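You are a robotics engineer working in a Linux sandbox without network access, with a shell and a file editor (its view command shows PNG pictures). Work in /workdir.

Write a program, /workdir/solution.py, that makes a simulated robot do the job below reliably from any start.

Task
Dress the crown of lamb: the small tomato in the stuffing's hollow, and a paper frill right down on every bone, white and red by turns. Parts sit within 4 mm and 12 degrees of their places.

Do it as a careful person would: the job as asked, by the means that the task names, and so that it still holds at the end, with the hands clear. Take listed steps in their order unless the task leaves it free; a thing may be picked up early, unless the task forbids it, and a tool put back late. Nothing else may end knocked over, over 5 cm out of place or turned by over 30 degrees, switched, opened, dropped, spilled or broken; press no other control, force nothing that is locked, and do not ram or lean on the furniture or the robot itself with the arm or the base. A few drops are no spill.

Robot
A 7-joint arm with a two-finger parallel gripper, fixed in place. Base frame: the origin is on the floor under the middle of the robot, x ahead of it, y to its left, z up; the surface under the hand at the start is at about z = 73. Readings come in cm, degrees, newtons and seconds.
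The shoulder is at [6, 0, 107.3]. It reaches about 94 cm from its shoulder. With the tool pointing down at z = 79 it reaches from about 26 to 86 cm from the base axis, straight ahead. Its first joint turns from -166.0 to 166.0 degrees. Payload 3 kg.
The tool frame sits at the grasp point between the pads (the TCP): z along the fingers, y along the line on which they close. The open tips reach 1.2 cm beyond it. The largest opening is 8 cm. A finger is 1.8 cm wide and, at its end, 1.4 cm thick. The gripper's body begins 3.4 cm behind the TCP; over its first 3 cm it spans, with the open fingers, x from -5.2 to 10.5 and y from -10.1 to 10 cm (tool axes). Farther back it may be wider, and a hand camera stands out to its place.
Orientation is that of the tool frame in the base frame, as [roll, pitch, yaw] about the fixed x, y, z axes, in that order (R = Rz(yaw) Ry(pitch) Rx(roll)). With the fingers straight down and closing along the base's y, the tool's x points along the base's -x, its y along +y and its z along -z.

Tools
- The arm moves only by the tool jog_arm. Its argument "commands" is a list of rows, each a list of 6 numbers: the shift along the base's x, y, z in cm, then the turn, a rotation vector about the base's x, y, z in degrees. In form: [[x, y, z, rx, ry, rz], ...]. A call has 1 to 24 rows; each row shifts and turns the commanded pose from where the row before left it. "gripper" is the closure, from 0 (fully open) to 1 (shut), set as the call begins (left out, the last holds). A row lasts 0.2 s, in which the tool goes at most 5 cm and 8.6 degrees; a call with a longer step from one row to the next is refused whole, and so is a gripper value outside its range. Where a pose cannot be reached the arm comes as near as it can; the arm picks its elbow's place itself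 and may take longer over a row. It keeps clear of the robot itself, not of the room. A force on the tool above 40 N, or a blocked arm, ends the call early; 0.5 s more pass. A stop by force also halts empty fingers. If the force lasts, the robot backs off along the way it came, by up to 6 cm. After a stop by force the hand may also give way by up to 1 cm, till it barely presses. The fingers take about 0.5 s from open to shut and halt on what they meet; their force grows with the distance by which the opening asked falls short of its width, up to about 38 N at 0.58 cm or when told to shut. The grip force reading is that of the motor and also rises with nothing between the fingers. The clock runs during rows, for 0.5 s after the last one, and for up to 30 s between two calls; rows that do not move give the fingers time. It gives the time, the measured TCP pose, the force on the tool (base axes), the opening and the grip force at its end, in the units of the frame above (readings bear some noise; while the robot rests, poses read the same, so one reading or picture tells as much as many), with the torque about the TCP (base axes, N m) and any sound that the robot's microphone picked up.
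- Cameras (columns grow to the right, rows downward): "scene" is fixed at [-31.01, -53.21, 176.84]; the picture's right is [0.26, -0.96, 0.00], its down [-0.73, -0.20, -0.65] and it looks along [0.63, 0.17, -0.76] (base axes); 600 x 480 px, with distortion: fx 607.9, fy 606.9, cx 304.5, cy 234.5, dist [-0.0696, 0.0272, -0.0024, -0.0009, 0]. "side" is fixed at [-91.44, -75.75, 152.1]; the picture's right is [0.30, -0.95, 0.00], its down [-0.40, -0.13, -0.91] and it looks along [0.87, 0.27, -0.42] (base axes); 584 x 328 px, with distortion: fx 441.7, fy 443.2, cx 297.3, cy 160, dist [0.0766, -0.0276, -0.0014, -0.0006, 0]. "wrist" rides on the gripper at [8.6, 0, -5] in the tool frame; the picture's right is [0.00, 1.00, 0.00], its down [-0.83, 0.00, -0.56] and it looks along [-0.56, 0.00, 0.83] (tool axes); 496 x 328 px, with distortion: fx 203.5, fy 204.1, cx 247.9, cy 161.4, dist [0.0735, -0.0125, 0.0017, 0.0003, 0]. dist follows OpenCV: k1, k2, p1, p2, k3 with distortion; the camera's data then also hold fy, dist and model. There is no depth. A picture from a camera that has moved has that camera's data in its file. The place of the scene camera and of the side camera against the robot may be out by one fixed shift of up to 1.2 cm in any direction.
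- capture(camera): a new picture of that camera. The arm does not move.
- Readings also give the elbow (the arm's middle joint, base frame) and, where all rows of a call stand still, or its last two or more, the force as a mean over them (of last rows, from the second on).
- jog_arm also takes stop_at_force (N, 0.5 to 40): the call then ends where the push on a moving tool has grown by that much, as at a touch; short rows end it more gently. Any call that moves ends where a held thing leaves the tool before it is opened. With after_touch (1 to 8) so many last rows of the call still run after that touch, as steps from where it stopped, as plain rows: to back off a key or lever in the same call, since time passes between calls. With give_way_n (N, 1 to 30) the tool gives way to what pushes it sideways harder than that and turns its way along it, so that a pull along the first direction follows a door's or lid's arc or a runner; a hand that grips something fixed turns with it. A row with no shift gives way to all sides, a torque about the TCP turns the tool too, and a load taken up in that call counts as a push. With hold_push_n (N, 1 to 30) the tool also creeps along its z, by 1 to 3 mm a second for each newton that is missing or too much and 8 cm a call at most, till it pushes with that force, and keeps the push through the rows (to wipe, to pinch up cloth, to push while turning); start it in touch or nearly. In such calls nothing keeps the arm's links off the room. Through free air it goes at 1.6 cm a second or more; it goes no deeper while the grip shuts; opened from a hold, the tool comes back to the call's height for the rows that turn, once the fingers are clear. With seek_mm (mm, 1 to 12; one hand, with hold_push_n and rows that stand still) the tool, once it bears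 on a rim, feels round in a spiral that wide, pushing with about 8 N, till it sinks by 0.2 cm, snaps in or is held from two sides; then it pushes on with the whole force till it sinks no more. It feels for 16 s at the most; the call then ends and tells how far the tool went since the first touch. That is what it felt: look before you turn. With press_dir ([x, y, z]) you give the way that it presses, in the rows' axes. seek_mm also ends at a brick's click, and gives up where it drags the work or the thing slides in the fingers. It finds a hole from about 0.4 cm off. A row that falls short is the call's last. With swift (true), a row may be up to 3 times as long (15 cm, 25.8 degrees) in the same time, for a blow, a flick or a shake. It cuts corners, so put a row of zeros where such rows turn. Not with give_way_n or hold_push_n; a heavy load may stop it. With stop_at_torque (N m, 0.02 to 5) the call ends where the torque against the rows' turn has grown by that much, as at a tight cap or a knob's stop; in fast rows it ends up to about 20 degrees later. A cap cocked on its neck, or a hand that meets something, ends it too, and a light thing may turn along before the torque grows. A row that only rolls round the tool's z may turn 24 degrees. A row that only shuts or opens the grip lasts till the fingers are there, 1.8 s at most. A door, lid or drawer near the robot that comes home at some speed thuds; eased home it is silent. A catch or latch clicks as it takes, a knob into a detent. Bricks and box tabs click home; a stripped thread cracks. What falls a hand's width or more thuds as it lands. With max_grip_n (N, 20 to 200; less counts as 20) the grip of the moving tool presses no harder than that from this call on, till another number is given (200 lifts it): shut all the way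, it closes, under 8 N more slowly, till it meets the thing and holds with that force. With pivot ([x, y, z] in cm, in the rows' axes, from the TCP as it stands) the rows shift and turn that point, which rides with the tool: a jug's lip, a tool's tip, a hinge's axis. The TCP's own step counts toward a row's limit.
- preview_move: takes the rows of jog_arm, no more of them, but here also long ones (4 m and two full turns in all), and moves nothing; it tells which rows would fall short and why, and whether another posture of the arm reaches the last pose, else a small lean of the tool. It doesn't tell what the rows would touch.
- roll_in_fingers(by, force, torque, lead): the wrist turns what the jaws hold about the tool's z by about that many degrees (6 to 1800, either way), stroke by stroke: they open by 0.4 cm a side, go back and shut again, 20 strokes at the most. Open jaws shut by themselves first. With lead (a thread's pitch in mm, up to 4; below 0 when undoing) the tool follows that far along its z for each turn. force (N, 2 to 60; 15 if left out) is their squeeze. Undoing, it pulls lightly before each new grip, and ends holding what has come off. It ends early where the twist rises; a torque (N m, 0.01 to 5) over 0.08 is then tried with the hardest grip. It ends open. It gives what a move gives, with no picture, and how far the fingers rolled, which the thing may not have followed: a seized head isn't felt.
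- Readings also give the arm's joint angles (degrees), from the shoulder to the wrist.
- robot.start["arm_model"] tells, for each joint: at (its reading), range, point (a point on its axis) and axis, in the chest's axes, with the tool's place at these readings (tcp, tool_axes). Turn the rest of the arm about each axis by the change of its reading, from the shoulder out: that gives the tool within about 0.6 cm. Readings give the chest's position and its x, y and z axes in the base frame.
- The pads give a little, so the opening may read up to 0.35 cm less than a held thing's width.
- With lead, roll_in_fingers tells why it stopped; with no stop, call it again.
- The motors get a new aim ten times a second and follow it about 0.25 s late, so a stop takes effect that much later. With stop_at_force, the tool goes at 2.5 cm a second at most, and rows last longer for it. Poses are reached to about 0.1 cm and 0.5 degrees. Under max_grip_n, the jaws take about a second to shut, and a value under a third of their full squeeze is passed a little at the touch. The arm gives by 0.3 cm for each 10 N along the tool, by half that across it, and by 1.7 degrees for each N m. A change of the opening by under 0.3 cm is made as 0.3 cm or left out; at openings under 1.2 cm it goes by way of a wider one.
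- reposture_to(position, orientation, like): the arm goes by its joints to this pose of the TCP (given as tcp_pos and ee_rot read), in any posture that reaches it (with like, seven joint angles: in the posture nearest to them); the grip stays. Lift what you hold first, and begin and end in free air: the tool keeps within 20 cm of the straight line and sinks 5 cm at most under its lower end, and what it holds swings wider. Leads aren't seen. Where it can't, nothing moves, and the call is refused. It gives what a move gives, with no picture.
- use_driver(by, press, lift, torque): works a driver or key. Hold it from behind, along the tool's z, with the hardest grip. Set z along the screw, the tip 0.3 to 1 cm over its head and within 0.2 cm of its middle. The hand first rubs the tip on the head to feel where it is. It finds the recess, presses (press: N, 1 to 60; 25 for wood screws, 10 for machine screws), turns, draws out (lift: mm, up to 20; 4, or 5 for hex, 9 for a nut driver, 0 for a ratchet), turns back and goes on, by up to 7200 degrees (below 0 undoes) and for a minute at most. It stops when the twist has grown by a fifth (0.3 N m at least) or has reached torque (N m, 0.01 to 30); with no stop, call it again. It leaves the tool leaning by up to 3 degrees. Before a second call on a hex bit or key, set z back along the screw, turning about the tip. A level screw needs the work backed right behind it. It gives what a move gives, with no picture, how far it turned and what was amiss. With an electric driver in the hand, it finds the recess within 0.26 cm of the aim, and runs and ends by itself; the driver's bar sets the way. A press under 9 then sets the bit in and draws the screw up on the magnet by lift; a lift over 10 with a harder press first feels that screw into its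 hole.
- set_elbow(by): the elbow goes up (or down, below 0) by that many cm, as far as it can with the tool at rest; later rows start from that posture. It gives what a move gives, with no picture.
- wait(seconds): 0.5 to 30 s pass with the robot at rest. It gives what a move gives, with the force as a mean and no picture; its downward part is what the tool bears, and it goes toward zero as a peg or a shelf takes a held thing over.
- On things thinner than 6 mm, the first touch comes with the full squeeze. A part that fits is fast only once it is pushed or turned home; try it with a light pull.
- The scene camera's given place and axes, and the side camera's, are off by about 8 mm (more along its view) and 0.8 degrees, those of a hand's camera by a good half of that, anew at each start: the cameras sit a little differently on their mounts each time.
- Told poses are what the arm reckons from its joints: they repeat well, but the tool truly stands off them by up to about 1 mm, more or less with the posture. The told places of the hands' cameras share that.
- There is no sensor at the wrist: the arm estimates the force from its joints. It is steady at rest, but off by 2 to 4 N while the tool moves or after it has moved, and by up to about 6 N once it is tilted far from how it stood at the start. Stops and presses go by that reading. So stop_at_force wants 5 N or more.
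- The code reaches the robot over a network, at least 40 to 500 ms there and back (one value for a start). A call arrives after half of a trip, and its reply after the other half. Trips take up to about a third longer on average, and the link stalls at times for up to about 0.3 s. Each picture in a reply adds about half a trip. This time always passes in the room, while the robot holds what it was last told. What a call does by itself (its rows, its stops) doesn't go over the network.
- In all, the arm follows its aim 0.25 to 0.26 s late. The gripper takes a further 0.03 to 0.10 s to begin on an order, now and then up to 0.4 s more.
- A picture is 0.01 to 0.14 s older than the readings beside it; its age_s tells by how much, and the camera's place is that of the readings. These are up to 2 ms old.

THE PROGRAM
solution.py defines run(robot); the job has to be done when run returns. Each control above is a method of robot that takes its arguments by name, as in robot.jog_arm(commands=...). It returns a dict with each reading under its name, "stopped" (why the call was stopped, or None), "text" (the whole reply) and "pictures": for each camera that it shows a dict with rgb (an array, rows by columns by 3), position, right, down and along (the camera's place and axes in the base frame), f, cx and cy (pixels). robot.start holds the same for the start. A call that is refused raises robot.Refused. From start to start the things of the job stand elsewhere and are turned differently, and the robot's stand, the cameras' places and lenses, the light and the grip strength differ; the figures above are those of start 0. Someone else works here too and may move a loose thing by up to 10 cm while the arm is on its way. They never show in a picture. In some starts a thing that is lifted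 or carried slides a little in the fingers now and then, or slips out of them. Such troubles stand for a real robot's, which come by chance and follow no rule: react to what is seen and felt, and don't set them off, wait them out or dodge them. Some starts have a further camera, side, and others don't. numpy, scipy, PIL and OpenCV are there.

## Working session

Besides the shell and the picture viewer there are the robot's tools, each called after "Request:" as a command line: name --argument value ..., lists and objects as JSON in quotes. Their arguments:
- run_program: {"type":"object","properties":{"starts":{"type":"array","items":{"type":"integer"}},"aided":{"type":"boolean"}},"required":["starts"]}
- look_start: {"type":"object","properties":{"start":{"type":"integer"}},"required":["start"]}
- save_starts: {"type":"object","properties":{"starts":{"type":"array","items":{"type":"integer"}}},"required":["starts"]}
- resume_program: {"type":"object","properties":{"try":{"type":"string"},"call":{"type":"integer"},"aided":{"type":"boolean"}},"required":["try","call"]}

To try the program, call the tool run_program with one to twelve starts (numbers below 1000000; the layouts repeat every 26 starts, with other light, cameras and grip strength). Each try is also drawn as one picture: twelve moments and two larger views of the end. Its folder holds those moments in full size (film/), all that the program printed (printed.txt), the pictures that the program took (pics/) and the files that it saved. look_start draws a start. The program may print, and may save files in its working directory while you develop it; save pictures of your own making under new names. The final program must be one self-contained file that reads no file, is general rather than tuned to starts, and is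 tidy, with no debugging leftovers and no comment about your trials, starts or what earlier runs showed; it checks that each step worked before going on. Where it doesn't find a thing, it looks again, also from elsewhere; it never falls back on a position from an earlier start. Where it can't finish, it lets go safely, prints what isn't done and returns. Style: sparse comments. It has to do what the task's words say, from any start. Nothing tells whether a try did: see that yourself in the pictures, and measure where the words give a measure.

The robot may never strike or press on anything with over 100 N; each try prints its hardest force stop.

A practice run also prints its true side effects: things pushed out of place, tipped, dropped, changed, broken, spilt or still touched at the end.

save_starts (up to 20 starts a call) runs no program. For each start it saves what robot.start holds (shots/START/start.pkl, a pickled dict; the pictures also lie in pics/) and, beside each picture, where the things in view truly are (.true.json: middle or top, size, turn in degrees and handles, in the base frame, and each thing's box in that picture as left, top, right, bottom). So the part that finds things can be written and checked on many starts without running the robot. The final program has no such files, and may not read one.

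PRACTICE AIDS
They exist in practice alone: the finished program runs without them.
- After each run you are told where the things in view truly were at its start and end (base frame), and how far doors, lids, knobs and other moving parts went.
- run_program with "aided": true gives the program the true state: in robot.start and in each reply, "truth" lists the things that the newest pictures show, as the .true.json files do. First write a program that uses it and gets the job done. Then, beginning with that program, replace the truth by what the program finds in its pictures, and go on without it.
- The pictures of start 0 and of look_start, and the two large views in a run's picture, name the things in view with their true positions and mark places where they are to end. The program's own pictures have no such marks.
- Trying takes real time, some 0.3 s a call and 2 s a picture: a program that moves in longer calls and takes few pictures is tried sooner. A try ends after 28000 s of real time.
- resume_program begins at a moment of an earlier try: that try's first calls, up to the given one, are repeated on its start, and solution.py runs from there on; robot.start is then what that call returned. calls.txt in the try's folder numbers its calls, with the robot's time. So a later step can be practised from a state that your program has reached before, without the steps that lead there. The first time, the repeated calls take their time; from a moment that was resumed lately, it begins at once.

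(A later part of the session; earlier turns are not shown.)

```bash
cd /workdir && cat src/a_geom.py src/b_view.py src/c_crown.py
```

```text
"""Dress a crown of lamb: the tomato into the hollow, then white and red frills on alternate bones.

Lengths are in cm and angles in degrees, in the base frame unless said otherwise.
"""
from contextlib import contextmanager
from functools import cached_property

import cv2
import numpy as np
from scipy import ndimage as ndi
from scipy.optimize import linear_sum_assignment
from scipy.spatial import cKDTree
from scipy.spatial.distance import cdist
from scipy.spatial.transform import Rotation

TABLE = 73.0
UP = np.array([0.0, 0.0, 1.0])

# Sizes of the things; heights are over the table.
PLATTER_RADIUS, PLATTER_RIM = 13.0, 2.0
BONE_RING, BONE_TOP, BONE_LEAN, BONE_RADIUS = 8.35, 14.32, 16.0, 0.46
FRILL_LENGTH, TUBE_RADIUS, HEAD_RADIUS, HEAD_AT, SEAT_DEPTH = 4.8, 0.78, 1.28, 4.0, 3.05
LYING_SLOPE = 7.0
TOMATO_RADIUS, TOMATO_MIDDLE, HOLLOW = 2.25, 1.8, 9.1
BOARD_HALF, BOARD_TOP, PEG_TOP = np.array([11.5, 8.25]), 1.0, 2.6
PEG_GRID = np.array([[x, y] for x in (-8.7, -2.9, 2.9, 8.7) for y in (-5.6, 0.0, 5.6)])
CLUTTER_HEIGHT, WALL_GAP = 17.0, 1.0
COLOURS = ('tomato', 'white', 'red')
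LIFT, DROP = 7.0, 0.15

# The hand as boxes in the tool frame, by lowest and highest corner; a finger's y counts from its pad.
FINGER_BOXES = np.array([[[-0.9, 0.0, -0.9], [0.9, 1.45, 1.2]], [[-0.95, 0.3, -1.6], [0.95, 1.9, -0.9]],
                         [[-1.0, 0.6, -2.3], [1.0, 2.3, -1.6]], [[-1.1, 0.8, -4.2], [1.1, 2.65, -2.3]]])
HAND_BOXES = np.array([[[-2.1, -10.2, -5.5], [2.1, 10.2, -3.4]], [[-3.0, -10.3, -11.0], [3.0, 10.3, -5.0]],
                       [[-5.3, -1.6, -8.3], [-2.9, 1.6, -4.5]], [[7.5, -1.3, -8.5], [11.1, 1.3, -5.0]],
                       [[3.0, -1.0, -10.0], [8.3, 1.0, -7.0]], [[-4.2, -9.0, -16.0], [4.2, 10.5, -11.0]]])

# Pixels by which each colour seems to spread past its true border.
EDGE_BLEED = {'white': 0.5, 'red': -0.55, 'tomato': 0.0}


class Trouble(Exception):
    """A step could not be done."""


def norm(v):
    return np.sqrt(np.einsum('...i,...i', v, v))


def unit(v):
    v = np.asarray(v, float)
    return v / np.maximum(norm(v), 1e-9)[..., None]


def level(azimuth):
    a = np.radians(azimuth)
    return np.stack([np.cos(a), np.sin(a), np.zeros_like(a)], -1)


def bearing(v):
    return np.degrees(np.arctan2(v[..., 1], v[..., 0]))


def wrap(angle):
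    return (angle + 180) % 360 - 180


def turn(rotvec):
    rotvec = np.asarray(rotvec, float)
    flat = Rotation.from_rotvec(rotvec.reshape(-1, 3), degrees=True).as_matrix()
    return flat.reshape(rotvec.shape + (3,))


def turn_between(start, end):
    """Rotation vector that takes one orientation to another."""
    delta = end @ np.swapaxes(start, -1, -2)
    flat = Rotation.from_matrix(delta.reshape(-1, 3, 3)).as_rotvec(degrees=True)
    return flat.reshape(delta.shape[:-1])


def frame(z, x_hint):
    z, x = np.broadcast_arrays(unit(z), np.asarray(x_hint, float))
    x = unit(x - z * (x * z).sum(-1, keepdims=True))
    return np.stack([x, np.cross(z, x), z], -1)


def square_to(axis, angles):
    """Unit vectors at right angles to an axis."""
    axes = frame(axis, UP if abs(axis[2]) < 0.9 else [1.0, 0.0, 0.0])
    return level(angles) @ axes.T


def corners(boxes):
    return boxes[..., np.array(list(np.ndindex(2, 2, 2))), np.arange(3)]


def finger_corners(gap):
    one = corners(FINGER_BOXES) + [0, gap / 2, 0]
    return np.concatenate([one, one * [1, -1, 1]])


def grid(*spans):
    return np.stack(np.meshgrid(*spans, indexing='ij'), -1).reshape(-1, len(spans))


def snapped(points, step):
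    """The distinct nodes of a grid that lie nearest to the points."""
    return np.unique(np.round(points / step), axis=0) * step


def away_from(points, centres, radii):
    """Distance from each point to the nearest of the balls."""
    radii, distance = np.broadcast_to(radii, len(centres)), np.full(len(points), np.inf)
    for radius in np.unique(radii):
        distance = np.minimum(distance, cKDTree(centres[radii == radius]).query(points)[0] - radius)
    return distance


def note(*words, **named):
    pass


def sample(image, uv):
    """Bilinear look-up at pixel coordinates of any shape."""
    flat = np.asarray(uv, np.float32).reshape(-1, 2)
    count = len(flat)
    flat = np.pad(flat, ((0, 1024 - count % 1024), (0, 0))).reshape(-1, 1024, 2)
    out = cv2.remap(image, flat, None, cv2.INTER_LINEAR, borderMode=cv2.BORDER_REPLICATE)
    return out.reshape((-1,) + image.shape[2:])[:count].reshape(np.shape(uv)[:-1] + image.shape[2:])


def blur(image, sigma):
    return cv2.GaussianBlur(np.asarray(image, np.float32), (0, 0), sigma)


class View:
    """A picture, its camera and its colour maps."""

    def __init__(self, picture):
        self.rgb = np.asarray(picture['rgb'])[..., :3]
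        self.size = np.array(self.rgb.shape[1::-1])
        self.told_at = np.array(picture['position'], float)
        axes = np.column_stack([picture['right'], picture['down'], picture['along']])
        self.told_axes = Rotation.from_matrix(axes).as_matrix()
        self.focal = np.array([picture['f'], picture.get('fy', picture['f'])], float)
        self.middle = np.array([picture['cx'], picture['cy']], float)
        self.dist = np.array(picture.get('dist', np.zeros(5)), float)
        self.correct(np.zeros(6))
        self.hidden = np.zeros(self.rgb.shape[:2], np.uint8)

    @cached_property
    def light(self):
        return np.log(blur(self.rgb, 0.8) + 6).mean(-1)

    @cached_property
    def shade(self):
        return blur(np.sqrt(self.rgb), 0.7)

    @cached_property
    def rough(self):
        return np.clip(blur(abs(self.light - blur(self.light, 2.5)), 1.5) / 0.035 - 1, -1, 1)

    def hues(self):
        """Logarithms of red over blue (warmth) and of red over green."""
        log = np.log(blur(self.rgb, 0.8) + 6)
        return log[..., 0] - log[..., 2], log[..., 0] - log[..., 1]

    def sort_colours(self, wood):
        """Maps that tell red, white and orange things from the wood, whose warmth is given."""
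        warm, red = self.hues()
        crimson = 2 * red - warm
        reddish = cv2.dilate(crimson, np.ones((5, 5))) > 0.4
        plain = cv2.erode(np.float32((abs(warm - wood) < 0.27) & ~reddish), np.ones((5, 5)))
        ground = (blur(plain * warm, 20) + 0.002 * wood) / (blur(plain, 20) + 0.002)
        orange = cv2.morphologyEx(red - 0.35 * warm, cv2.MORPH_CLOSE, np.ones((7, 7)))
        self.tints = {'red': (crimson - 0.5) / 0.3, 'white': (ground - 0.17 - warm) / 0.13,
                      'tomato': (orange - 0.28) / 0.1}
        self.wood = np.uint8((warm > wood - 0.22) & (self.tints['white'] < 0) & ~reddish)

    def colour(self, name):
        """From -1 to 1: how surely each pixel has this colour."""
        return np.clip(self.tints[name], -1, 1)

    def correct(self, mount):
        self.at = self.told_at + self.told_axes @ mount[:3]
        self.axes = self.told_axes @ turn(mount[3:])

    def project(self, points):
        local = (np.asarray(points, float) - self.at) @ self.axes
        depth = np.maximum(local[..., 2], 0.5)
        x, y = np.clip(local[..., 0] / depth, -1.6, 1.6), np.clip(local[..., 1] / depth, -1.2, 1.2)
        k1, k2, p1, p2, k3 = self.dist
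        r = x * x + y * y
        gain = 1 + r * (k1 + r * (k2 + r * k3))
        u = x * gain + 2 * p1 * x * y + p2 * (r + 2 * x * x)
        v = y * gain + p1 * (r + 2 * y * y) + 2 * p2 * x * y
        return np.where(local[..., 2:] > 0.5, np.stack([u, v], -1) * self.focal + self.middle, -99.0)

    def shows(self, uv):
        inside = (uv >= 1).all(-1) & (uv <= self.size - 2).all(-1)
        return inside & (sample(self.hidden, uv) == 0)

    def rays(self, uv):
        uv = np.asarray(uv, float)
        matrix = np.array([[self.focal[0], 0, self.middle[0]], [0, self.focal[1], self.middle[1]], [0, 0, 1]])
        flat = cv2.undistortPoints(uv.reshape(-1, 1, 2), matrix, self.dist).reshape(uv.shape)
        return unit(np.concatenate([flat, np.ones(uv.shape[:-1] + (1,))], -1) @ self.axes.T)

    def on_level(self, uv, height):
        rays = self.rays(uv)
        return self.at + rays * ((height - self.at[2]) / np.minimum(rays[..., 2], -1e-3))[..., None]

    def hide(self, shapes, margin):
        """Mark the pixels that convex shapes cover."""
        for shape in shapes:
            hull = cv2.convexHull(np.round(self.project(shape)).astype(np.int32))
            cv2.fillConvexPoly(self.hidden, hull, 1)
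            cv2.polylines(self.hidden, [hull], True, 1, 2 * margin)

    def across(self, points, normals):
        """Pixels of outline points, the outward direction there, and pixels to the cm."""
        uv = self.project(points)
        step = (self.project(points + 0.02 * normals) - uv) / 0.02
        return uv, unit(step), norm(step)


def strongest_edges(view, points, normals, reach):
    """Near each outline point the strongest edge: its pixel, the outward direction and a weight."""
    uv, out, scale = view.across(points, normals)
    steps = np.linspace(-1, 1, 33)
    line = uv[:, None] + (np.maximum(reach * scale, 1.5)[:, None] * steps)[..., None] * out[:, None]
    half = 0.5 * out[:, None]
    strength = norm(sample(view.shade, line + half) - sample(view.shade, line - half))
    best = np.argmax(strength * np.exp(-0.5 * steps ** 2), 1)
    usable = view.shows(line).all(1) & (best > 0) & (best < len(steps) - 1)
    return line[np.arange(len(uv)), best], out, usable * np.minimum(strength.max(1), 1)


def fit_outline(outline, values, views, reaches, prior, edges=strongest_edges):
    """Move values till outline(values, view) lies on the edges; also gives the share of points that agree."""
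    for reach in reaches:
        found = [edges(view, *outline(values, view), reach) for view in views]
        weights = np.concatenate([weight for _, _, weight in found])

        def misses(trial):
            parts = [((view.project(outline(trial, view)[0]) - uv) * out).sum(1)
                     for view, (uv, out, _) in zip(views, found)]
            return np.concatenate(parts + [prior(trial)])

        miss = misses(values)
        slope = np.column_stack([(misses(values + nudge) - miss) / 0.01 for nudge in 0.01 * np.eye(len(values))])
        step, trust = np.zeros(len(values)), np.ones(len(miss))
        for spread in np.array([8, 4, 2, 1, 1, 1]) * max(0.6, 3 * reach):
            left = (miss + slope @ step)[:len(weights)]
            trust[:len(weights)] = weights / (1 + (left / spread) ** 2)
            step = -np.linalg.solve(slope.T * trust @ slope + 1e-3 * np.eye(len(values)), slope.T * trust @ miss)
        values = values + step
    return values, (weights * (abs(left) < 1)).mean()


def raised_points(view, others):
    """Points of whatever stands over the table, from a view and others taken just beside it."""
    uv = np.stack(np.meshgrid(*(np.arange(0.0, size, 2) for size in view.size)), -1)
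    rays, drop = view.rays(uv), view.at[2] - TABLE
    steps = rays / np.maximum(-rays[..., 2:], 0.05)
    falls = 1 / np.linspace(1 / (drop + 1.5), 1 / max(drop - 21, 9), 56)
    details = [other.light - blur(other.light, 3) for other in others]
    own = sample(view.light - blur(view.light, 3), uv)
    match = np.zeros((len(falls),) + own.shape, np.float32)
    for layer, fall in zip(match, falls):
        for other, detail in zip(others, details):
            there = other.project(view.at + fall * steps)
            theirs = sample(detail, there)
            layer += other.shows(there) * blur(own * theirs, 1.6) / (blur(own ** 2 + theirs ** 2, 1.6) / 2 + 2e-4)
    match /= len(others)
    index, best = match.argmax(0), match.max(0)
    rival = np.where(abs(np.arange(len(falls))[:, None, None] - index) > 5, match, -1).max(0)
    good = (best > 0.75) & (best > rival + 0.12) & (best > match[falls > drop - 0.6].max(0) + 0.15)
    good &= view.shows(uv) & (index < len(falls) - 1) & (rays[..., 2] < -0.4)
    patches, _ = ndi.label(good)
    good &= np.bincount(patches.ravel())[patches] > 14
    return view.at + falls[index[good], None] * steps[good]


def spot_crown(view):
    """Rough place of the crown: a pale ring on darker wood, with brown meat and yellow stuffing in it."""
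    x, y = np.meshgrid(np.arange(-30.0, 95), np.arange(-90.0, 91))
    spots = np.stack([x, y, np.full(x.shape, TABLE)], -1).reshape(-1, 3)
    spots = spots[(norm(spots[:, :2]) > 30) & (norm(spots[:, :2]) < 95)]
    spots = spots[view.shows(view.project(spots + 6 * UP))]
    if not len(spots):
        return None, 0.0
    toward = bearing(view.at - spots)[:, None]

    def ring(image, radius, height, angles):
        return sample(image, view.project(spots[:, None] + radius * level(toward + angles) + height * UP))

    front, around = np.arange(-100, 101, 12.5), np.arange(0, 360, 30)
    warm, red = view.hues()
    rim = ring(warm, 11.6, PLATTER_RIM, front)
    outside = ring(warm, 16.5, 0, front)
    meat = ring(warm, 7.5, 4.5, front * 0.6)
    yellow = warm - 2 * red
    stuffing = np.concatenate([ring(yellow, radius, 10, around) for radius in (1.5, 3.5)], 1)
    parts = [np.clip((outside - rim) / 0.4, -1, 1).mean(1), np.clip((meat - rim) / 0.4, -1, 1).mean(1),
             np.clip((stuffing.mean(1) - ring(yellow, 7.5, 4.5, front * 0.6).mean(1)) / 0.5, -1, 1)]
    score = np.min(parts, 0) + np.mean(parts, 0)
    best = np.argmax(score)
    near = (score > score[best] - 0.1) & (norm(spots - spots[best]) < 4)
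    return spots[near].mean(0), score[best] / 2


class Crown:
    """The roast with its twelve bones, and the platter under it."""

    def __init__(self, values):
        self.values = np.array(values[:5], float)
        self.middle, self.platter = np.append(values[:2], TABLE), np.append(values[3:5], TABLE)
        self.outward = level(values[2] + 30.0 * np.arange(12))
        lean = np.radians(BONE_LEAN)
        self.axes = np.sin(lean) * self.outward + np.cos(lean) * UP
        self.tips = self.middle + BONE_RING * self.outward + BONE_TOP * UP
        self.seats = self.tips - SEAT_DEPTH * self.axes
        self.hollow = self.middle + (HOLLOW + TOMATO_MIDDLE) * UP

    def frill(self, bone, colour):
        """A frill as it sits right down on a bone."""
        return Frill(colour, self.seats[bone] + HEAD_AT * self.axes[bone], self.axes[bone])

    def balls(self):
        bones = self.tips[:, None] - np.arange(0.15, 5, 0.7)[:, None] * self.axes[:, None]
        around = level(np.arange(0.0, 360, 15))
        rim = self.platter + (PLATTER_RADIUS - 0.35) * level(np.arange(0.0, 360, 3)) + (PLATTER_RIM - 0.35) * UP
        parts = [(bones.reshape(-1, 3), 0.52), (self.middle + 5.3 * around + 4.0 * UP, 3.6),
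                 (self.middle + 5.0 * around + 7.7 * UP, 2.6), (rim, 0.4)]
        return np.concatenate([centres for centres, _ in parts]), np.concatenate([[r] * len(c) for c, r in parts])

    def distance(self, points):
        """Distance from the platter's dish and from the stuffing."""
        radius, height = norm((points - self.platter)[..., :2]), points[..., 2] - TABLE
        dish = np.clip(PLATTER_RIM - 0.4 * (PLATTER_RADIUS - radius), 0.7, PLATTER_RIM)
        return np.minimum(np.maximum(radius - PLATTER_RADIUS, height - dish), np.maximum(radius - 6, height - 10))

    def hides(self, eye, points):
        """Whether the roast's body stands between the eye and each point."""
        rays = eye - points
        rise = np.maximum(rays[..., 2], 1e-3)
        hidden = np.zeros(rise.shape, bool)
        for height, radius in ((3, 8.4), (5, 8.6), (7, 8.0), (9, 7.4), (10.5, 7.2)):
            share = (TABLE + height - points[..., 2]) / rise
            hidden |= (share > 0) & (norm((points + share[..., None] * rays - self.middle)[..., :2]) < radius)
        return hidden

    def bone_outline(self, eye, dressed):
        """Fifteen points for each bone, on its outline or, if it is dressed, on that of the frill's tube."""
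        side = unit(np.cross(self.axes, self.tips - eye))
        over, dressed = np.cross(side, self.axes), np.reshape(dressed, (-1, 1))
        points, normals = [], []
        for bare, tube in zip(np.linspace(0.5, 3.5, 6), np.linspace(0.6, 2.8, 6)):
            for normal in (side, -side):
                points.append(self.tips + np.where(dressed, TUBE_RADIUS * normal - tube * self.axes,
                                                   BONE_RADIUS * normal - bare * self.axes))
                normals.append(normal)
        for angle in (-0.5, 0, 0.5):
            normals.append(np.cos(angle) * over + np.sin(angle) * side)
            points.append(self.tips + np.where(dressed, 0.9 * self.axes + 1.1 * normals[-1], 0.33 * normals[-1]))
        return np.concatenate(points), np.concatenate(normals)

    def rim(self):
        around = level(np.arange(0.0, 360, 6))
        return self.platter + PLATTER_RADIUS * around + PLATTER_RIM * UP, around

    def outline(self, eye, dressed):
        return tuple(map(np.concatenate, zip(self.bone_outline(eye, dressed), self.rim())))

    def edges(self, views, dressed):
        """For each bone, how strong the edges are along its outline."""
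        total = count = 0
        for view in views:
            uv, out, scale = view.across(*self.bone_outline(view.at, dressed))
            step, shown = 0.15 * scale[:, None] * out, view.shows(uv)
            change = np.minimum(norm(sample(view.shade, uv + step) - sample(view.shade, uv - step)), 3)
            total, count = total + (change * shown).reshape(-1, 12).sum(0), count + shown.reshape(-1, 12).sum(0)
        return total / (count + 10)

    def stands_out(self, view, dressed):
        """How much better the view suits the crown where it is thought to be than half a centimetre off."""
        shifts = [[0.5, 0, 0], [-0.5, 0, 0], [0, 0.5, 0], [0, -0.5, 0], [0, 0, 3.5], [0, 0, -3.5]]
        others = [Crown(self.values + [*shift, 0, 0]).edges([view], dressed).sum() for shift in shifts]
        return self.edges([view], dressed).sum() / (max(others) + 1e-6)


def find_platter(views, near, reach):
    """Middle of the pale disc, and how well it stands out."""
    around = level(np.arange(0.0, 360, 10))
    for step in (reach / 10, 0.25):
        spots = near + step * np.array([[x, y, 0] for x in range(-10, 11) for y in range(-10, 11)])
        total = count = 0
        for view in views:
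            inner, outer = (view.project(spots[:, None] + (PLATTER_RADIUS + shift) * around + PLATTER_RIM * UP)
                            for shift in (-0.4 - step, 0.4 + step))
            seen = view.shows(inner) & view.shows(outer)
            warm = view.hues()[0]
            contrast = np.clip((sample(warm, outer) - sample(warm, inner)) / 0.3, -1, 1)
            total, count = total + (seen * contrast).sum(1), count + seen.sum(1)
        score = total / (count + 6)
        near = spots[np.argmax(score)]
    return near, score.max()


def find_bones(views, platter):
    """The crown, turned so that most edges run along its bones or their frills."""
    crowns = [Crown([*(platter[:2] + [x, y]), phase, *platter[:2]])
              for x, y, phase in grid([-0.4, 0, 0.4], [-0.4, 0, 0.4], np.arange(0, 30, 1.5))]
    return max(crowns, key=lambda crown: np.maximum(crown.edges(views, False), crown.edges(views, True)).sum())


def dressed_bones(views, crown):
    """Which bones bear a frill: those with a ruffled head over the tip and a tube in place of the thin bone."""
    heads = np.array([crown.frill(bone, 'white').inside()[:10] for bone in range(12)])
    ruffled = []
    for view in views:
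        uv = view.project(heads)
        ruffled.append(np.where(view.shows(uv).all(1), sample(view.rough, uv).mean(1), 1))
    thick = np.log((crown.edges(views, True) + 0.01) / (crown.edges(views, False) + 0.01))
    return np.sort(ruffled, 0)[:3].mean(0) + thick > 0.3


def fit_crown(views, platter, mount, stiffness):
    """Fit the crown and the mount of the hand's camera together, beginning with the platter's rim."""
    def fit(values, reaches, outline):
        def seen(values, view):
            view.correct(values[5:])
            return outline(Crown(values), view.at)

        values, share = fit_outline(seen, values, views, reaches, lambda values: (values[5:] - mount) * stiffness)
        for view in views:
            view.correct(values[5:])
        return values, share

    values, _ = fit(np.concatenate([platter[:2], [0], platter[:2], mount]), (1, 0.7, 0.4, 0.3), lambda crown, _: crown.rim())
    values[:5] = find_bones(views, Crown(values).platter).values
    for reaches in ((0.45, 0.3), (0.3, 0.2, 0.12)):
        dressed = dressed_bones(views, Crown(values))
        values, share = fit(values, reaches, lambda crown, eye: crown.outline(eye, dressed))
    return Crown(values), values[5:], share


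def wood_warmth(views, crown):
    ring = crown.platter + np.array([15.0, 17, 19])[:, None, None] * level(np.arange(0.0, 360, 5))
    values = [sample(view.hues()[0], uv)[view.shows(uv)] for view in views for uv in [view.project(ring)]]
    return float(np.percentile(np.concatenate(values), 55))
```

```bash
cd /workdir && cat src/d_things.py src/e_room.py src/f_chain.py
```

```text
def colour_edges(colour):
    """An edge finder for the border of a thing of this colour."""
    def edges(view, points, normals, reach):
        uv, out, scale = view.across(points, normals)
        steps = np.linspace(-1, 1, 33)
        line = uv[:, None] + (np.maximum(reach * scale, 2)[:, None] * steps)[..., None] * out[:, None]
        tint, half = np.clip(view.tints[colour], -2.5, 2.5), 0.8 * out[:, None]
        fall = sample(tint, line - half) - sample(tint, line + half)
        best = np.argmax(fall * np.exp(-0.5 * steps ** 2), 1)
        edge = line[np.arange(len(uv)), best]
        inner, outer = (sample(view.colour(colour), edge + shift * out) for shift in (-2.5, 2.5))
        usable = view.shows(line).all(1) & (best > 0) & (best < len(steps) - 1)
        return edge - EDGE_BLEED[colour] * out, out, usable * np.clip(np.minimum(inner + 0.3, 0.5 - outer), 0, 1)
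    return edges


def spheroid_outline(middle, axis, radius, half_height, eye, count):
    normals = square_to(unit(middle - eye), np.arange(count) * 360 / count)
    stretched = radius ** 2 * normals + (half_height ** 2 - radius ** 2) * np.outer(normals @ axis, axis)
    return middle + stretched / np.sqrt((stretched * normals).sum(1))[:, None], normals


class Frill:
    """A paper tube with a ruffled head; the axis runs from the open foot to the head."""

    def __init__(self, colour, head, axis):
        self.colour, self.head, self.axis = colour, np.array(head, float), unit(axis)
        self.foot = self.head - HEAD_AT * self.axis
        self.middle = self.at(FRILL_LENGTH / 2)
        self.upright, self.sure = self.axis[2] > 0.999, False

    def put(self, head, axis):
        return Frill(self.colour, head, axis)

    def at(self, height):
        return self.foot + np.multiply.outer(height, self.axis)

    def balls(self):
        rim = self.at(HEAD_AT + 0.1) + 0.62 * square_to(self.axis, np.arange(0.0, 360, 45))
        return np.concatenate([self.at(np.array([0.5, 1.3, 2.1, 2.9])), rim]), np.repeat([0.85, 0.72], [4, 8])

    def outline(self, eye):
        side = unit(np.cross(self.axis, self.middle - eye))
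        over = np.cross(side, self.axis)
        points, normals = map(list, spheroid_outline(self.at(3.92), self.axis, 1.21, 0.96, eye, 20))
        for normal in (side, -side):
            points += list(self.at(np.linspace(0.3, 2.7, 6)) + TUBE_RADIUS * normal)
            normals += [normal] * 6
        away = -np.sign(self.axis @ (eye - self.foot)) * np.sign(over @ (self.foot - eye))
        for angle in np.linspace(-0.9, 0.9, 5):
            spoke = away * np.cos(angle) * over + np.sin(angle) * side
            rim = np.cross(np.cross(self.axis, spoke), self.foot - eye)
            points.append(self.at(0.1) + TUBE_RADIUS * spoke)
            normals.append(unit(rim) * np.sign(rim @ (spoke - self.axis)))
        return np.array(points), np.array(normals)

    def inside(self):
        """Points well within the head and the tube."""
        head = self.at(3.85) + 0.7 * square_to(self.axis, np.arange(0.0, 360, 36))
        return np.concatenate([head, self.at(np.linspace(0.6, 2.8, 5))])

    def fitted(self, views, reaches, resting=False):
        """The frill as the views show it; a resting one keeps its height and its slope."""
        sides = square_to(self.axis, np.array([0.0, 90]))
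        stiffness = [1, 1, 300, 300, 300 if abs(self.axis[2]) > 0.999 else 1] if resting else 1

        def moved(values):
            return Frill(self.colour, self.head + values[:3], self.axis + values[3:] @ sides / HEAD_AT)

        values, share = fit_outline(lambda values, view: moved(values).outline(view.at), np.zeros(5), views, reaches,
                                    lambda values: values * stiffness, colour_edges(self.colour))
        return moved(values), share

    def rests(self, floor):
        """The frill standing, lying and upside down on a floor of this height."""
        sloped = np.cos(np.radians(LYING_SLOPE)) * level(bearing(self.axis)) + np.sin(np.radians(LYING_SLOPE)) * UP
        return [Frill(self.colour, [*self.head[:2], floor + height], axis)
                for height, axis in ((HEAD_AT, UP), (HEAD_RADIUS, sloped), (FRILL_LENGTH - HEAD_AT, -UP))]


class Tomato:
    colour, axis, upright, sure = 'tomato', UP, True, False

    def __init__(self, middle):
        self.middle = self.head = np.array(middle, float)

    def put(self, middle, _axis):
        return Tomato(middle)

    def balls(self):
        return self.middle + 0.5 * level(np.arange(0.0, 360, 60)), np.full(6, 1.85)

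    def outline(self, eye):
        return spheroid_outline(self.middle + 0.17 * UP, UP, TOMATO_RADIUS, TOMATO_MIDDLE, eye, 32)

    def inside(self):
        return self.middle + 1.5 * level(np.arange(0.0, 360, 30))

    def fitted(self, views, reaches, resting=False):
        stiffness = [1, 1, 300 if resting else 1]
        values, share = fit_outline(lambda values, view: Tomato(values).outline(view.at), self.middle, views, reaches,
                                    lambda values: (values - self.middle) * stiffness, colour_edges(self.colour))
        return Tomato(values), share


def showing(thing, views, crown):
    """The views in which the whole thing should be seen."""
    points = thing.inside()
    return [view for view in views
            if view.shows(view.project(points)).all() and not crown.hides(view.at, points).any()]


def filled(thing, view):
    """From -1 to 1: how well the thing's place in the view is filled with its colour."""
    return sample(view.colour(thing.colour), view.project(thing.inside())).mean()


def absent(thing, view, crown):
    """Whether the view shows the place of the thing's head, and shows something else there."""
    points = thing.inside()[:10]
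    uv = view.project(points)
    uv = uv[view.shows(uv) & ~crown.hides(view.at, points)]
    if len(uv) < 4:
        return False
    if thing.colour == 'white':
        return sample(view.rough, uv).mean() < 0.5 or sample(view.colour('red'), uv).mean() > 0
    return sample(view.colour(thing.colour), uv).mean() < 0.2


def blobs(views, crown, spots, maps, radius):
    """Spots at which a ball of this radius shows in the maps, the best first; steep views count most."""
    total, count = np.zeros(len(spots)), np.zeros(len(spots))
    sizes = 3 * 1.4 ** np.arange(8)
    for view, image in zip(views, maps):
        uv = view.project(spots)
        seen = np.flatnonzero(view.shows(uv) & ~crown.hides(view.at, spots))
        pixels = radius * view.focal[0] / ((spots[seen] - view.at) @ view.axes[:, 2])
        layers = np.stack([sample(blur(image, size * 0.45), uv[seen]) for size in sizes])
        weight = unit(view.at - spots[seen])[:, 2] ** 4
        total[seen] += weight * layers[abs(np.log(pixels / sizes[:, None])).argmin(0), np.arange(len(seen))]
        count[seen] += weight
    score = total / (count + 0.4)
    spots, score = spots[score > 0.25], score[score > 0.25]
    found = []
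    while len(spots) and len(found) < 40:
        found.append(spots[np.argmax(score)])
        far = norm(spots - found[-1]) > 1.6 * radius
        spots, score = spots[far], score[far]
    return found


def all_directions(count):
    index = np.arange(count) + 0.5
    height = 1 - 2 * index / count
    return level(137.508 * index) * np.sqrt(1 - height ** 2)[:, None] + np.outer(height, UP)


def frill_at(colour, head, views, crown):
    """The frill whose tube best fits a head seen at this place."""
    axes = all_directions(500)
    axes = axes[(head[2] - HEAD_AT * axes[:, 2] > TABLE - 0.7) & ((axes[:, 2] > -0.5) | (head[2] < TABLE + 2.8))]
    tube = head - np.linspace(1.4, 3.7, 5)[:, None] * axes[:, None]
    total = 0
    for view in views:
        uv = view.project(tube)
        seen = view.shows(uv) & ~crown.hides(view.at, tube)
        total = total + (seen * (sample(blur(view.colour(colour), 2), uv) - 0.7)).mean(1)
    return Frill(colour, head, axes[np.argmax(total)])


def measured(thing, views, crown, board):
    """The thing fitted to the views, as resting on the table or the board where that fits as well, and its support."""
    views = [view for view in showing(thing, views, crown) if filled(thing, view) > 0]
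    views = sorted(views, key=lambda view: norm(view.at - thing.middle))[:12]
    if len(views) < 2:
        return thing, 0
    thing, share = thing.fitted(views, (0.7, 0.5, 0.35, 0.25))
    if isinstance(thing, Frill):
        floor = TABLE + BOARD_TOP * bool(board and board.distance(thing.head * [1, 1, 0] + TABLE * UP) < 0)
        for rest in thing.rests(floor):
            if abs(rest.head[2] - thing.head[2]) < 0.6 and rest.axis @ thing.axis > 0.7:
                rest, rest_share = rest.fitted(views, (0.5, 0.35, 0.25), resting=True)
                if rest_share > 0.88 * share:
                    thing, share = rest, rest_share
                    break
    rays = unit([view.at - thing.middle for view in views])
    thing.sure = thing.upright and share > 0.5 and (rays @ rays.T).min() < np.cos(np.radians(18))
    return thing, share * (np.median([filled(thing, view) for view in views]) > 0.5)


def overlap(thing, others):
    return any(away_from(thing.balls()[0], *other.balls()).min() < 0.1 for other in others)


def find_things(colour, mains, views, crown, board, spots):
    """The things of a colour with their support, the best first; the main views are searched, all are fitted to."""
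    if colour == 'tomato':
        maps = [np.clip(np.minimum(view.tints['tomato'], 4 - 3 * view.tints['red']), -1, 1) for view in mains]
        found = [measured(Tomato(place), views, crown, board)
                 for place in blobs(mains, crown, spots, maps, TOMATO_RADIUS)[:3]]
    else:
        maps = [np.minimum(view.colour(colour), view.rough if colour == 'white' else 1) for view in mains]
        found = []
        for head in blobs(mains, crown, spots, maps, HEAD_RADIUS):
            if not any(norm(head - frill.middle) < 2.4 and frill.sure for frill, _ in found):
                found.append(measured(frill_at(colour, head, mains, crown), views, crown, board))
    return sorted((pair for pair in found if pair[1] > 0.2), key=lambda pair: -pair[1])


class Level:
    def __init__(self, height):
        self.height = height

    def distance(self, points):
        return points[..., 2] - self.height


class Upright:
    """A wall or a leaning card that rises from a straight line on the table."""

    def __init__(self, point, facing, ends, views, crown):
        self.point, self.along = point, np.cross(UP, facing)
        self.normal, self.ends, self.behind = facing, (-np.inf, np.inf), WALL_GAP
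        along, up = np.meshgrid(np.arange(max(ends[0], -30), min(ends[1], 30), 0.4), np.arange(3, 18, 0.4))
        best = 0.75
        for lean in np.radians(np.arange(0, 50, 2)):
            slope = np.cos(lean) * UP - np.sin(lean) * facing
            match = likeness(point + along[..., None] * self.along + up[..., None] * slope, views, crown)
            if match > best:
                best, self.normal, self.ends, self.behind = match, np.cross(self.along, slope), ends, 0

    def distance(self, points):
        offset = points - self.point
        along, ahead = offset @ self.along, offset @ self.normal + self.behind
        beside = np.maximum(self.ends[0] - along, along - self.ends[1])
        return np.hypot(np.maximum(ahead, 0), np.maximum(beside, 0)) + np.minimum(np.maximum(ahead, beside), 0)


def likeness(sheet, views, crown):
    """How well the views agree on a print that lies on this sheet of points."""
    prints = []
    for view in views:
        uv = view.project(sheet)
        light = sample(view.light, uv)
        prints.append(((view.shows(uv) & ~crown.hides(view.at, sheet)) * (blur(light, 1) - blur(light, 5))).ravel())
    prints = np.array(prints)
    products, powers = prints @ prints.T, prints ** 2 @ (prints != 0).T
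    pairs = np.triu_indices(len(views), 1)
    return products[pairs].sum() / (np.sqrt(powers * powers.T)[pairs].sum() + 0.002 * prints.shape[1])


class Room:
    """The bare table round the crown, and the uprights that bound it."""
    STEP = 0.5

    def __init__(self, views, crown, shoulder):
        span = np.arange(-60, 60.1, self.STEP)
        self.cells = crown.platter + np.stack([*np.meshgrid(span, span, indexing='ij'), np.zeros((len(span),) * 2)], -1)
        off_platter = norm(self.cells - crown.platter) > PLATTER_RADIUS + 1
        wood = weights = slope = 0
        for view in views:
            uv = view.project(self.cells)
            seen = view.shows(uv) & ~crown.hides(view.at, self.cells) & off_platter
            weight = ndi.binary_erosion(seen, iterations=2) * unit(view.at - self.cells)[..., 2] ** 3
            warmth = blur(sample(np.minimum(view.hues()[0], 1.1), uv), 0.8)
            rise = np.stack([*np.gradient(warmth), np.zeros(seen.shape)], -1) / 0.07
            slope = slope + (weight / np.maximum(norm(rise), 1))[..., None] * rise
            wood, weights = wood + weight * sample(view.wood, uv), weights + weight
        self.seen = weights > 0.04
        self.bare = self.seen & (wood > 0.6 * weights)
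        self.slope = slope / (weights[..., None] + 0.01)
        self.uprights = [Upright(point, facing, ends, views, crown) for point, facing, ends in self.borders()
                         if min((shoulder - point) @ facing, (crown.platter - point) @ facing) > PLATTER_RADIUS - 1]

    def look_up(self, grid, points):
        index = np.round((points - self.cells[0, 0])[..., :2] / self.STEP).astype(int)
        return grid[tuple(np.moveaxis(np.clip(index, 0, len(grid) - 1), -1, 0))]

    def borders(self):
        """Long straight lines at which the wood ends: a point, the direction toward the wood, and the two ends."""
        strong = norm(self.slope) > 0.6
        points, inward = self.cells[strong], unit(self.slope[strong])
        facings = level(np.arange(0.0, 360))
        for _ in range(10):
            bins = np.round((points - self.cells[0, 0]) @ facings.T + 200).astype(int)
            aligned = facings @ inward.T > 0.96
            votes = [np.bincount(column[chosen], minlength=400) for column, chosen in zip(bins.T, aligned)]
            angle, offset = np.unravel_index(np.argmax(votes), (360, 400))
            on = (bins[:, angle] == offset) & aligned[angle]
            if on.sum() < 50:
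                return
            for _ in range(3):
                point = points[on].mean(0)
                facing = np.linalg.svd(points[on, :2] - point[:2], full_matrices=False)[2][1]
                facing = np.append(facing * np.sign(facing @ facings[angle, :2]), 0)
                on = (abs((points - point) @ facing) < 1.3) & (inward @ facing > 0.93)
            points, inward = points[~on], inward[~on]
            along = np.arange(-60, 60.0, self.STEP)
            line = point + along[:, None] * np.cross(UP, facing)
            present = self.look_up(self.slope, line) @ facing > 0.4
            runs, _ = ndi.label(~ndi.binary_opening(self.look_up(self.seen, line) & ~present, iterations=4))
            lengths = np.bincount(runs, present & (runs > 0)) * self.STEP
            span = along[runs == lengths.argmax()]
            if lengths.max() > 25:
                yield point, facing, (span[0], span[-1])


class Board:
    """The board with pegs on which the frills are kept."""

    def __init__(self, values):
        self.middle, self.axes = np.append(values[:2], TABLE), turn(values[2] * UP)

    def outline(self):
        normals = np.repeat(level(np.arange(0.0, 360, 90)), 12, 0)
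        square = normals + np.tile(np.linspace(-0.9, 0.9, 12), 4)[:, None] * np.cross(UP, normals)
        return self.middle + (square + UP) * [*BOARD_HALF, BOARD_TOP] @ self.axes.T, normals @ self.axes.T

    def balls(self):
        pegs = np.array([[x, y, z] for x, y in PEG_GRID for z in (PEG_TOP - 1, PEG_TOP - 0.3)])
        return self.middle + pegs @ self.axes.T, np.full(len(pegs), 0.4)

    def distance(self, points):
        beyond = abs((points - self.middle) @ self.axes) - [*BOARD_HALF, BOARD_TOP]
        return norm(np.maximum(beyond, 0)) + np.minimum(beyond.max(-1), 0)


def find_board(views, crown):
    """The board as a rectangle that is lighter than what lies round it; None if none stands out."""
    span, margin = np.arange(-60, 60.1, 0.5), 29
    cells = crown.platter + grid(span, span, [BOARD_TOP]).reshape(len(span), len(span), 3)
    slope = weights = 0
    for view in views:
        uv = view.project(cells)
        wooden = view.shows(uv) & (sample(view.wood, uv) > 0) & ~crown.hides(view.at, cells)
        weight = ndi.binary_erosion(wooden) * unit(view.at - cells)[..., 2] ** 3
        rise = np.stack(np.gradient(blur(sample(view.light, uv), 0.7)), -1) / 0.06
        slope, weights = slope + (weight / np.maximum(norm(rise), 1))[..., None] * rise, weights + weight
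    slope, middles = slope / (weights[..., None] + 0.1), cells[margin:-margin, margin:-margin]
    best, board, size = 0.45, None, len(middles)
    for angle in np.arange(0.0, 180, 2):
        points, normals = Board([0, 0, angle]).outline()
        index = np.round(2 * points[:, :2]).astype(int).reshape(4, -1, 2) + margin
        sides = [-np.mean([slope[i:i + size, j:j + size] for i, j in side], 0) @ normal[:2]
                 for side, normal in zip(index, normals[::12])]
        score = np.sort(np.stack(sides, -1)) @ [0.3, 0.3, 0.2, 0.2]
        if score.max() > best:
            best, board = score.max(), Board([*middles.reshape(-1, 3)[np.argmax(score), :2], angle])
    note(' ok board', score=best)
    return board


class Chain:
    """Kinematics of the arm, for many postures at once."""

    def __init__(self, start):
        model, chest = start['arm_model'], np.array(start['chest position'], float)
        self.home = np.array(model['at'], float)
        self.limits = np.array(model['range'], float) + [5, -5]
        self.limits[3, 0] = 36
        self.points = np.array(model['point'], float) + chest
        self.axes = unit(model['axis'])
        self.tcp = np.array(model['tcp'], float) + chest
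        self.tool = Rotation.from_matrix(np.array(model['tool_axes'], float).T).as_matrix()
        self.shoulder = self.points[0]
        self.skew = np.cross(np.eye(3), self.axes[:, None])

    def forward(self, joints):
        """Tool place and orientation, and each joint's point and axis."""
        angles = np.radians(joints - self.home)[..., None, None]
        turns = np.eye(3) + np.sin(angles) * self.skew + (1 - np.cos(angles)) * (self.skew @ self.skew)
        total, place = np.eye(3), np.broadcast_to(self.shoulder, (len(joints), 3))
        points, axes = [], []
        for i, after in enumerate([*self.points[1:], self.tcp]):
            total = total @ turns[:, i]
            points.append(place)
            axes.append(total @ self.axes[i])
            place = place + total @ (after - self.points[i])
        return place, total @ self.tool, np.stack(points, 1), np.stack(axes, 1)

    def inverse(self, places, turns, seed=None):
        """Elbow-up postures for the poses, and whether each pose is reached."""
        joints = self.guess(places, turns) if seed is None else np.array(np.broadcast_to(seed, (len(places), 7)))
        busy, reached = np.arange(len(places)), np.zeros(len(places), bool)
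        for _ in range(30):
            q = joints[busy]
            place, tool, points, axes = self.forward(q)
            error = np.hstack([places[busy] - place, 20 * np.radians(turn_between(tool, turns[busy]))])
            done = norm(error) < 0.03
            reached[busy[done]] = True
            jacobian = np.concatenate([np.cross(axes, place[:, None] - points), 20 * axes], 2)
            normal = jacobian @ np.swapaxes(jacobian, 1, 2) + 1.5 * np.eye(7)
            pull = jacobian @ error[..., None]
            normal[:, 2, 2] += 400
            pull[:, 2, 0] -= 400 * np.radians(q[:, 2])
            step = np.degrees(np.linalg.solve(normal, pull)[..., 0])
            step *= np.minimum(1, 25 / np.maximum(abs(step).max(1, keepdims=True), 1e-9))
            busy = busy[~done]
            joints[busy] = np.clip((q + step)[~done], *self.limits.T)
            if not len(busy):
                break
        return joints, reached

    def guess(self, places, turns):
        heading = bearing(places - self.shoulder)
        roll = bearing(np.stack([turns[:, 1, 1] - turns[:, 0, 0], -turns[:, 1, 0] - turns[:, 0, 1]], -1))
        joints = np.tile([0.0, 30, 0, 100, 0, 50, 0], (len(places), 1))
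        joints[:, 0], joints[:, 6] = heading, wrap(heading - roll + 45) - 45
        return joints

    def balls(self, joints):
        """The wrist, forearm and elbow as balls: centres and radii."""
        place, tool, points, axes = self.forward(joints)
        wrist, along, across = points[:, 5], axes[:, 4], axes[:, 5]
        elbow, neck = points[:, 3], place - 21 * tool[..., 2]
        balls = [(wrist - across, 5.6), (wrist + 7.3 * across, 6.0), (wrist + 7.5 * across - 7 * along, 5.2),
                 (wrist + 6 * across - 13 * along, 5.5), (wrist + 2 * across - 19 * along, 6.2),
                 (wrist - 26 * along, 6.5), (elbow, 11.0), (neck, 5.0), ((neck + wrist) / 2, 5.2),
                 (neck - 4.5 * tool[..., 2], 5.4)]
        return np.stack([b[0] for b in balls], 1), np.array([b[1] for b in balls])


def strain(joints):
    """How near each posture is to a stretched or folded elbow, a straight wrist or the end of the last joint."""
    elbow, wrist, roll = joints[:, 3], joints[:, 5], joints[:, 6]
    parts = [(55 - elbow) / 25, (elbow - 145) / 15, (25 - abs(wrist)) / 18, (abs(roll + 45) - 140) / 25]
    return (np.maximum(parts, 0) ** 2).sum(0)
```

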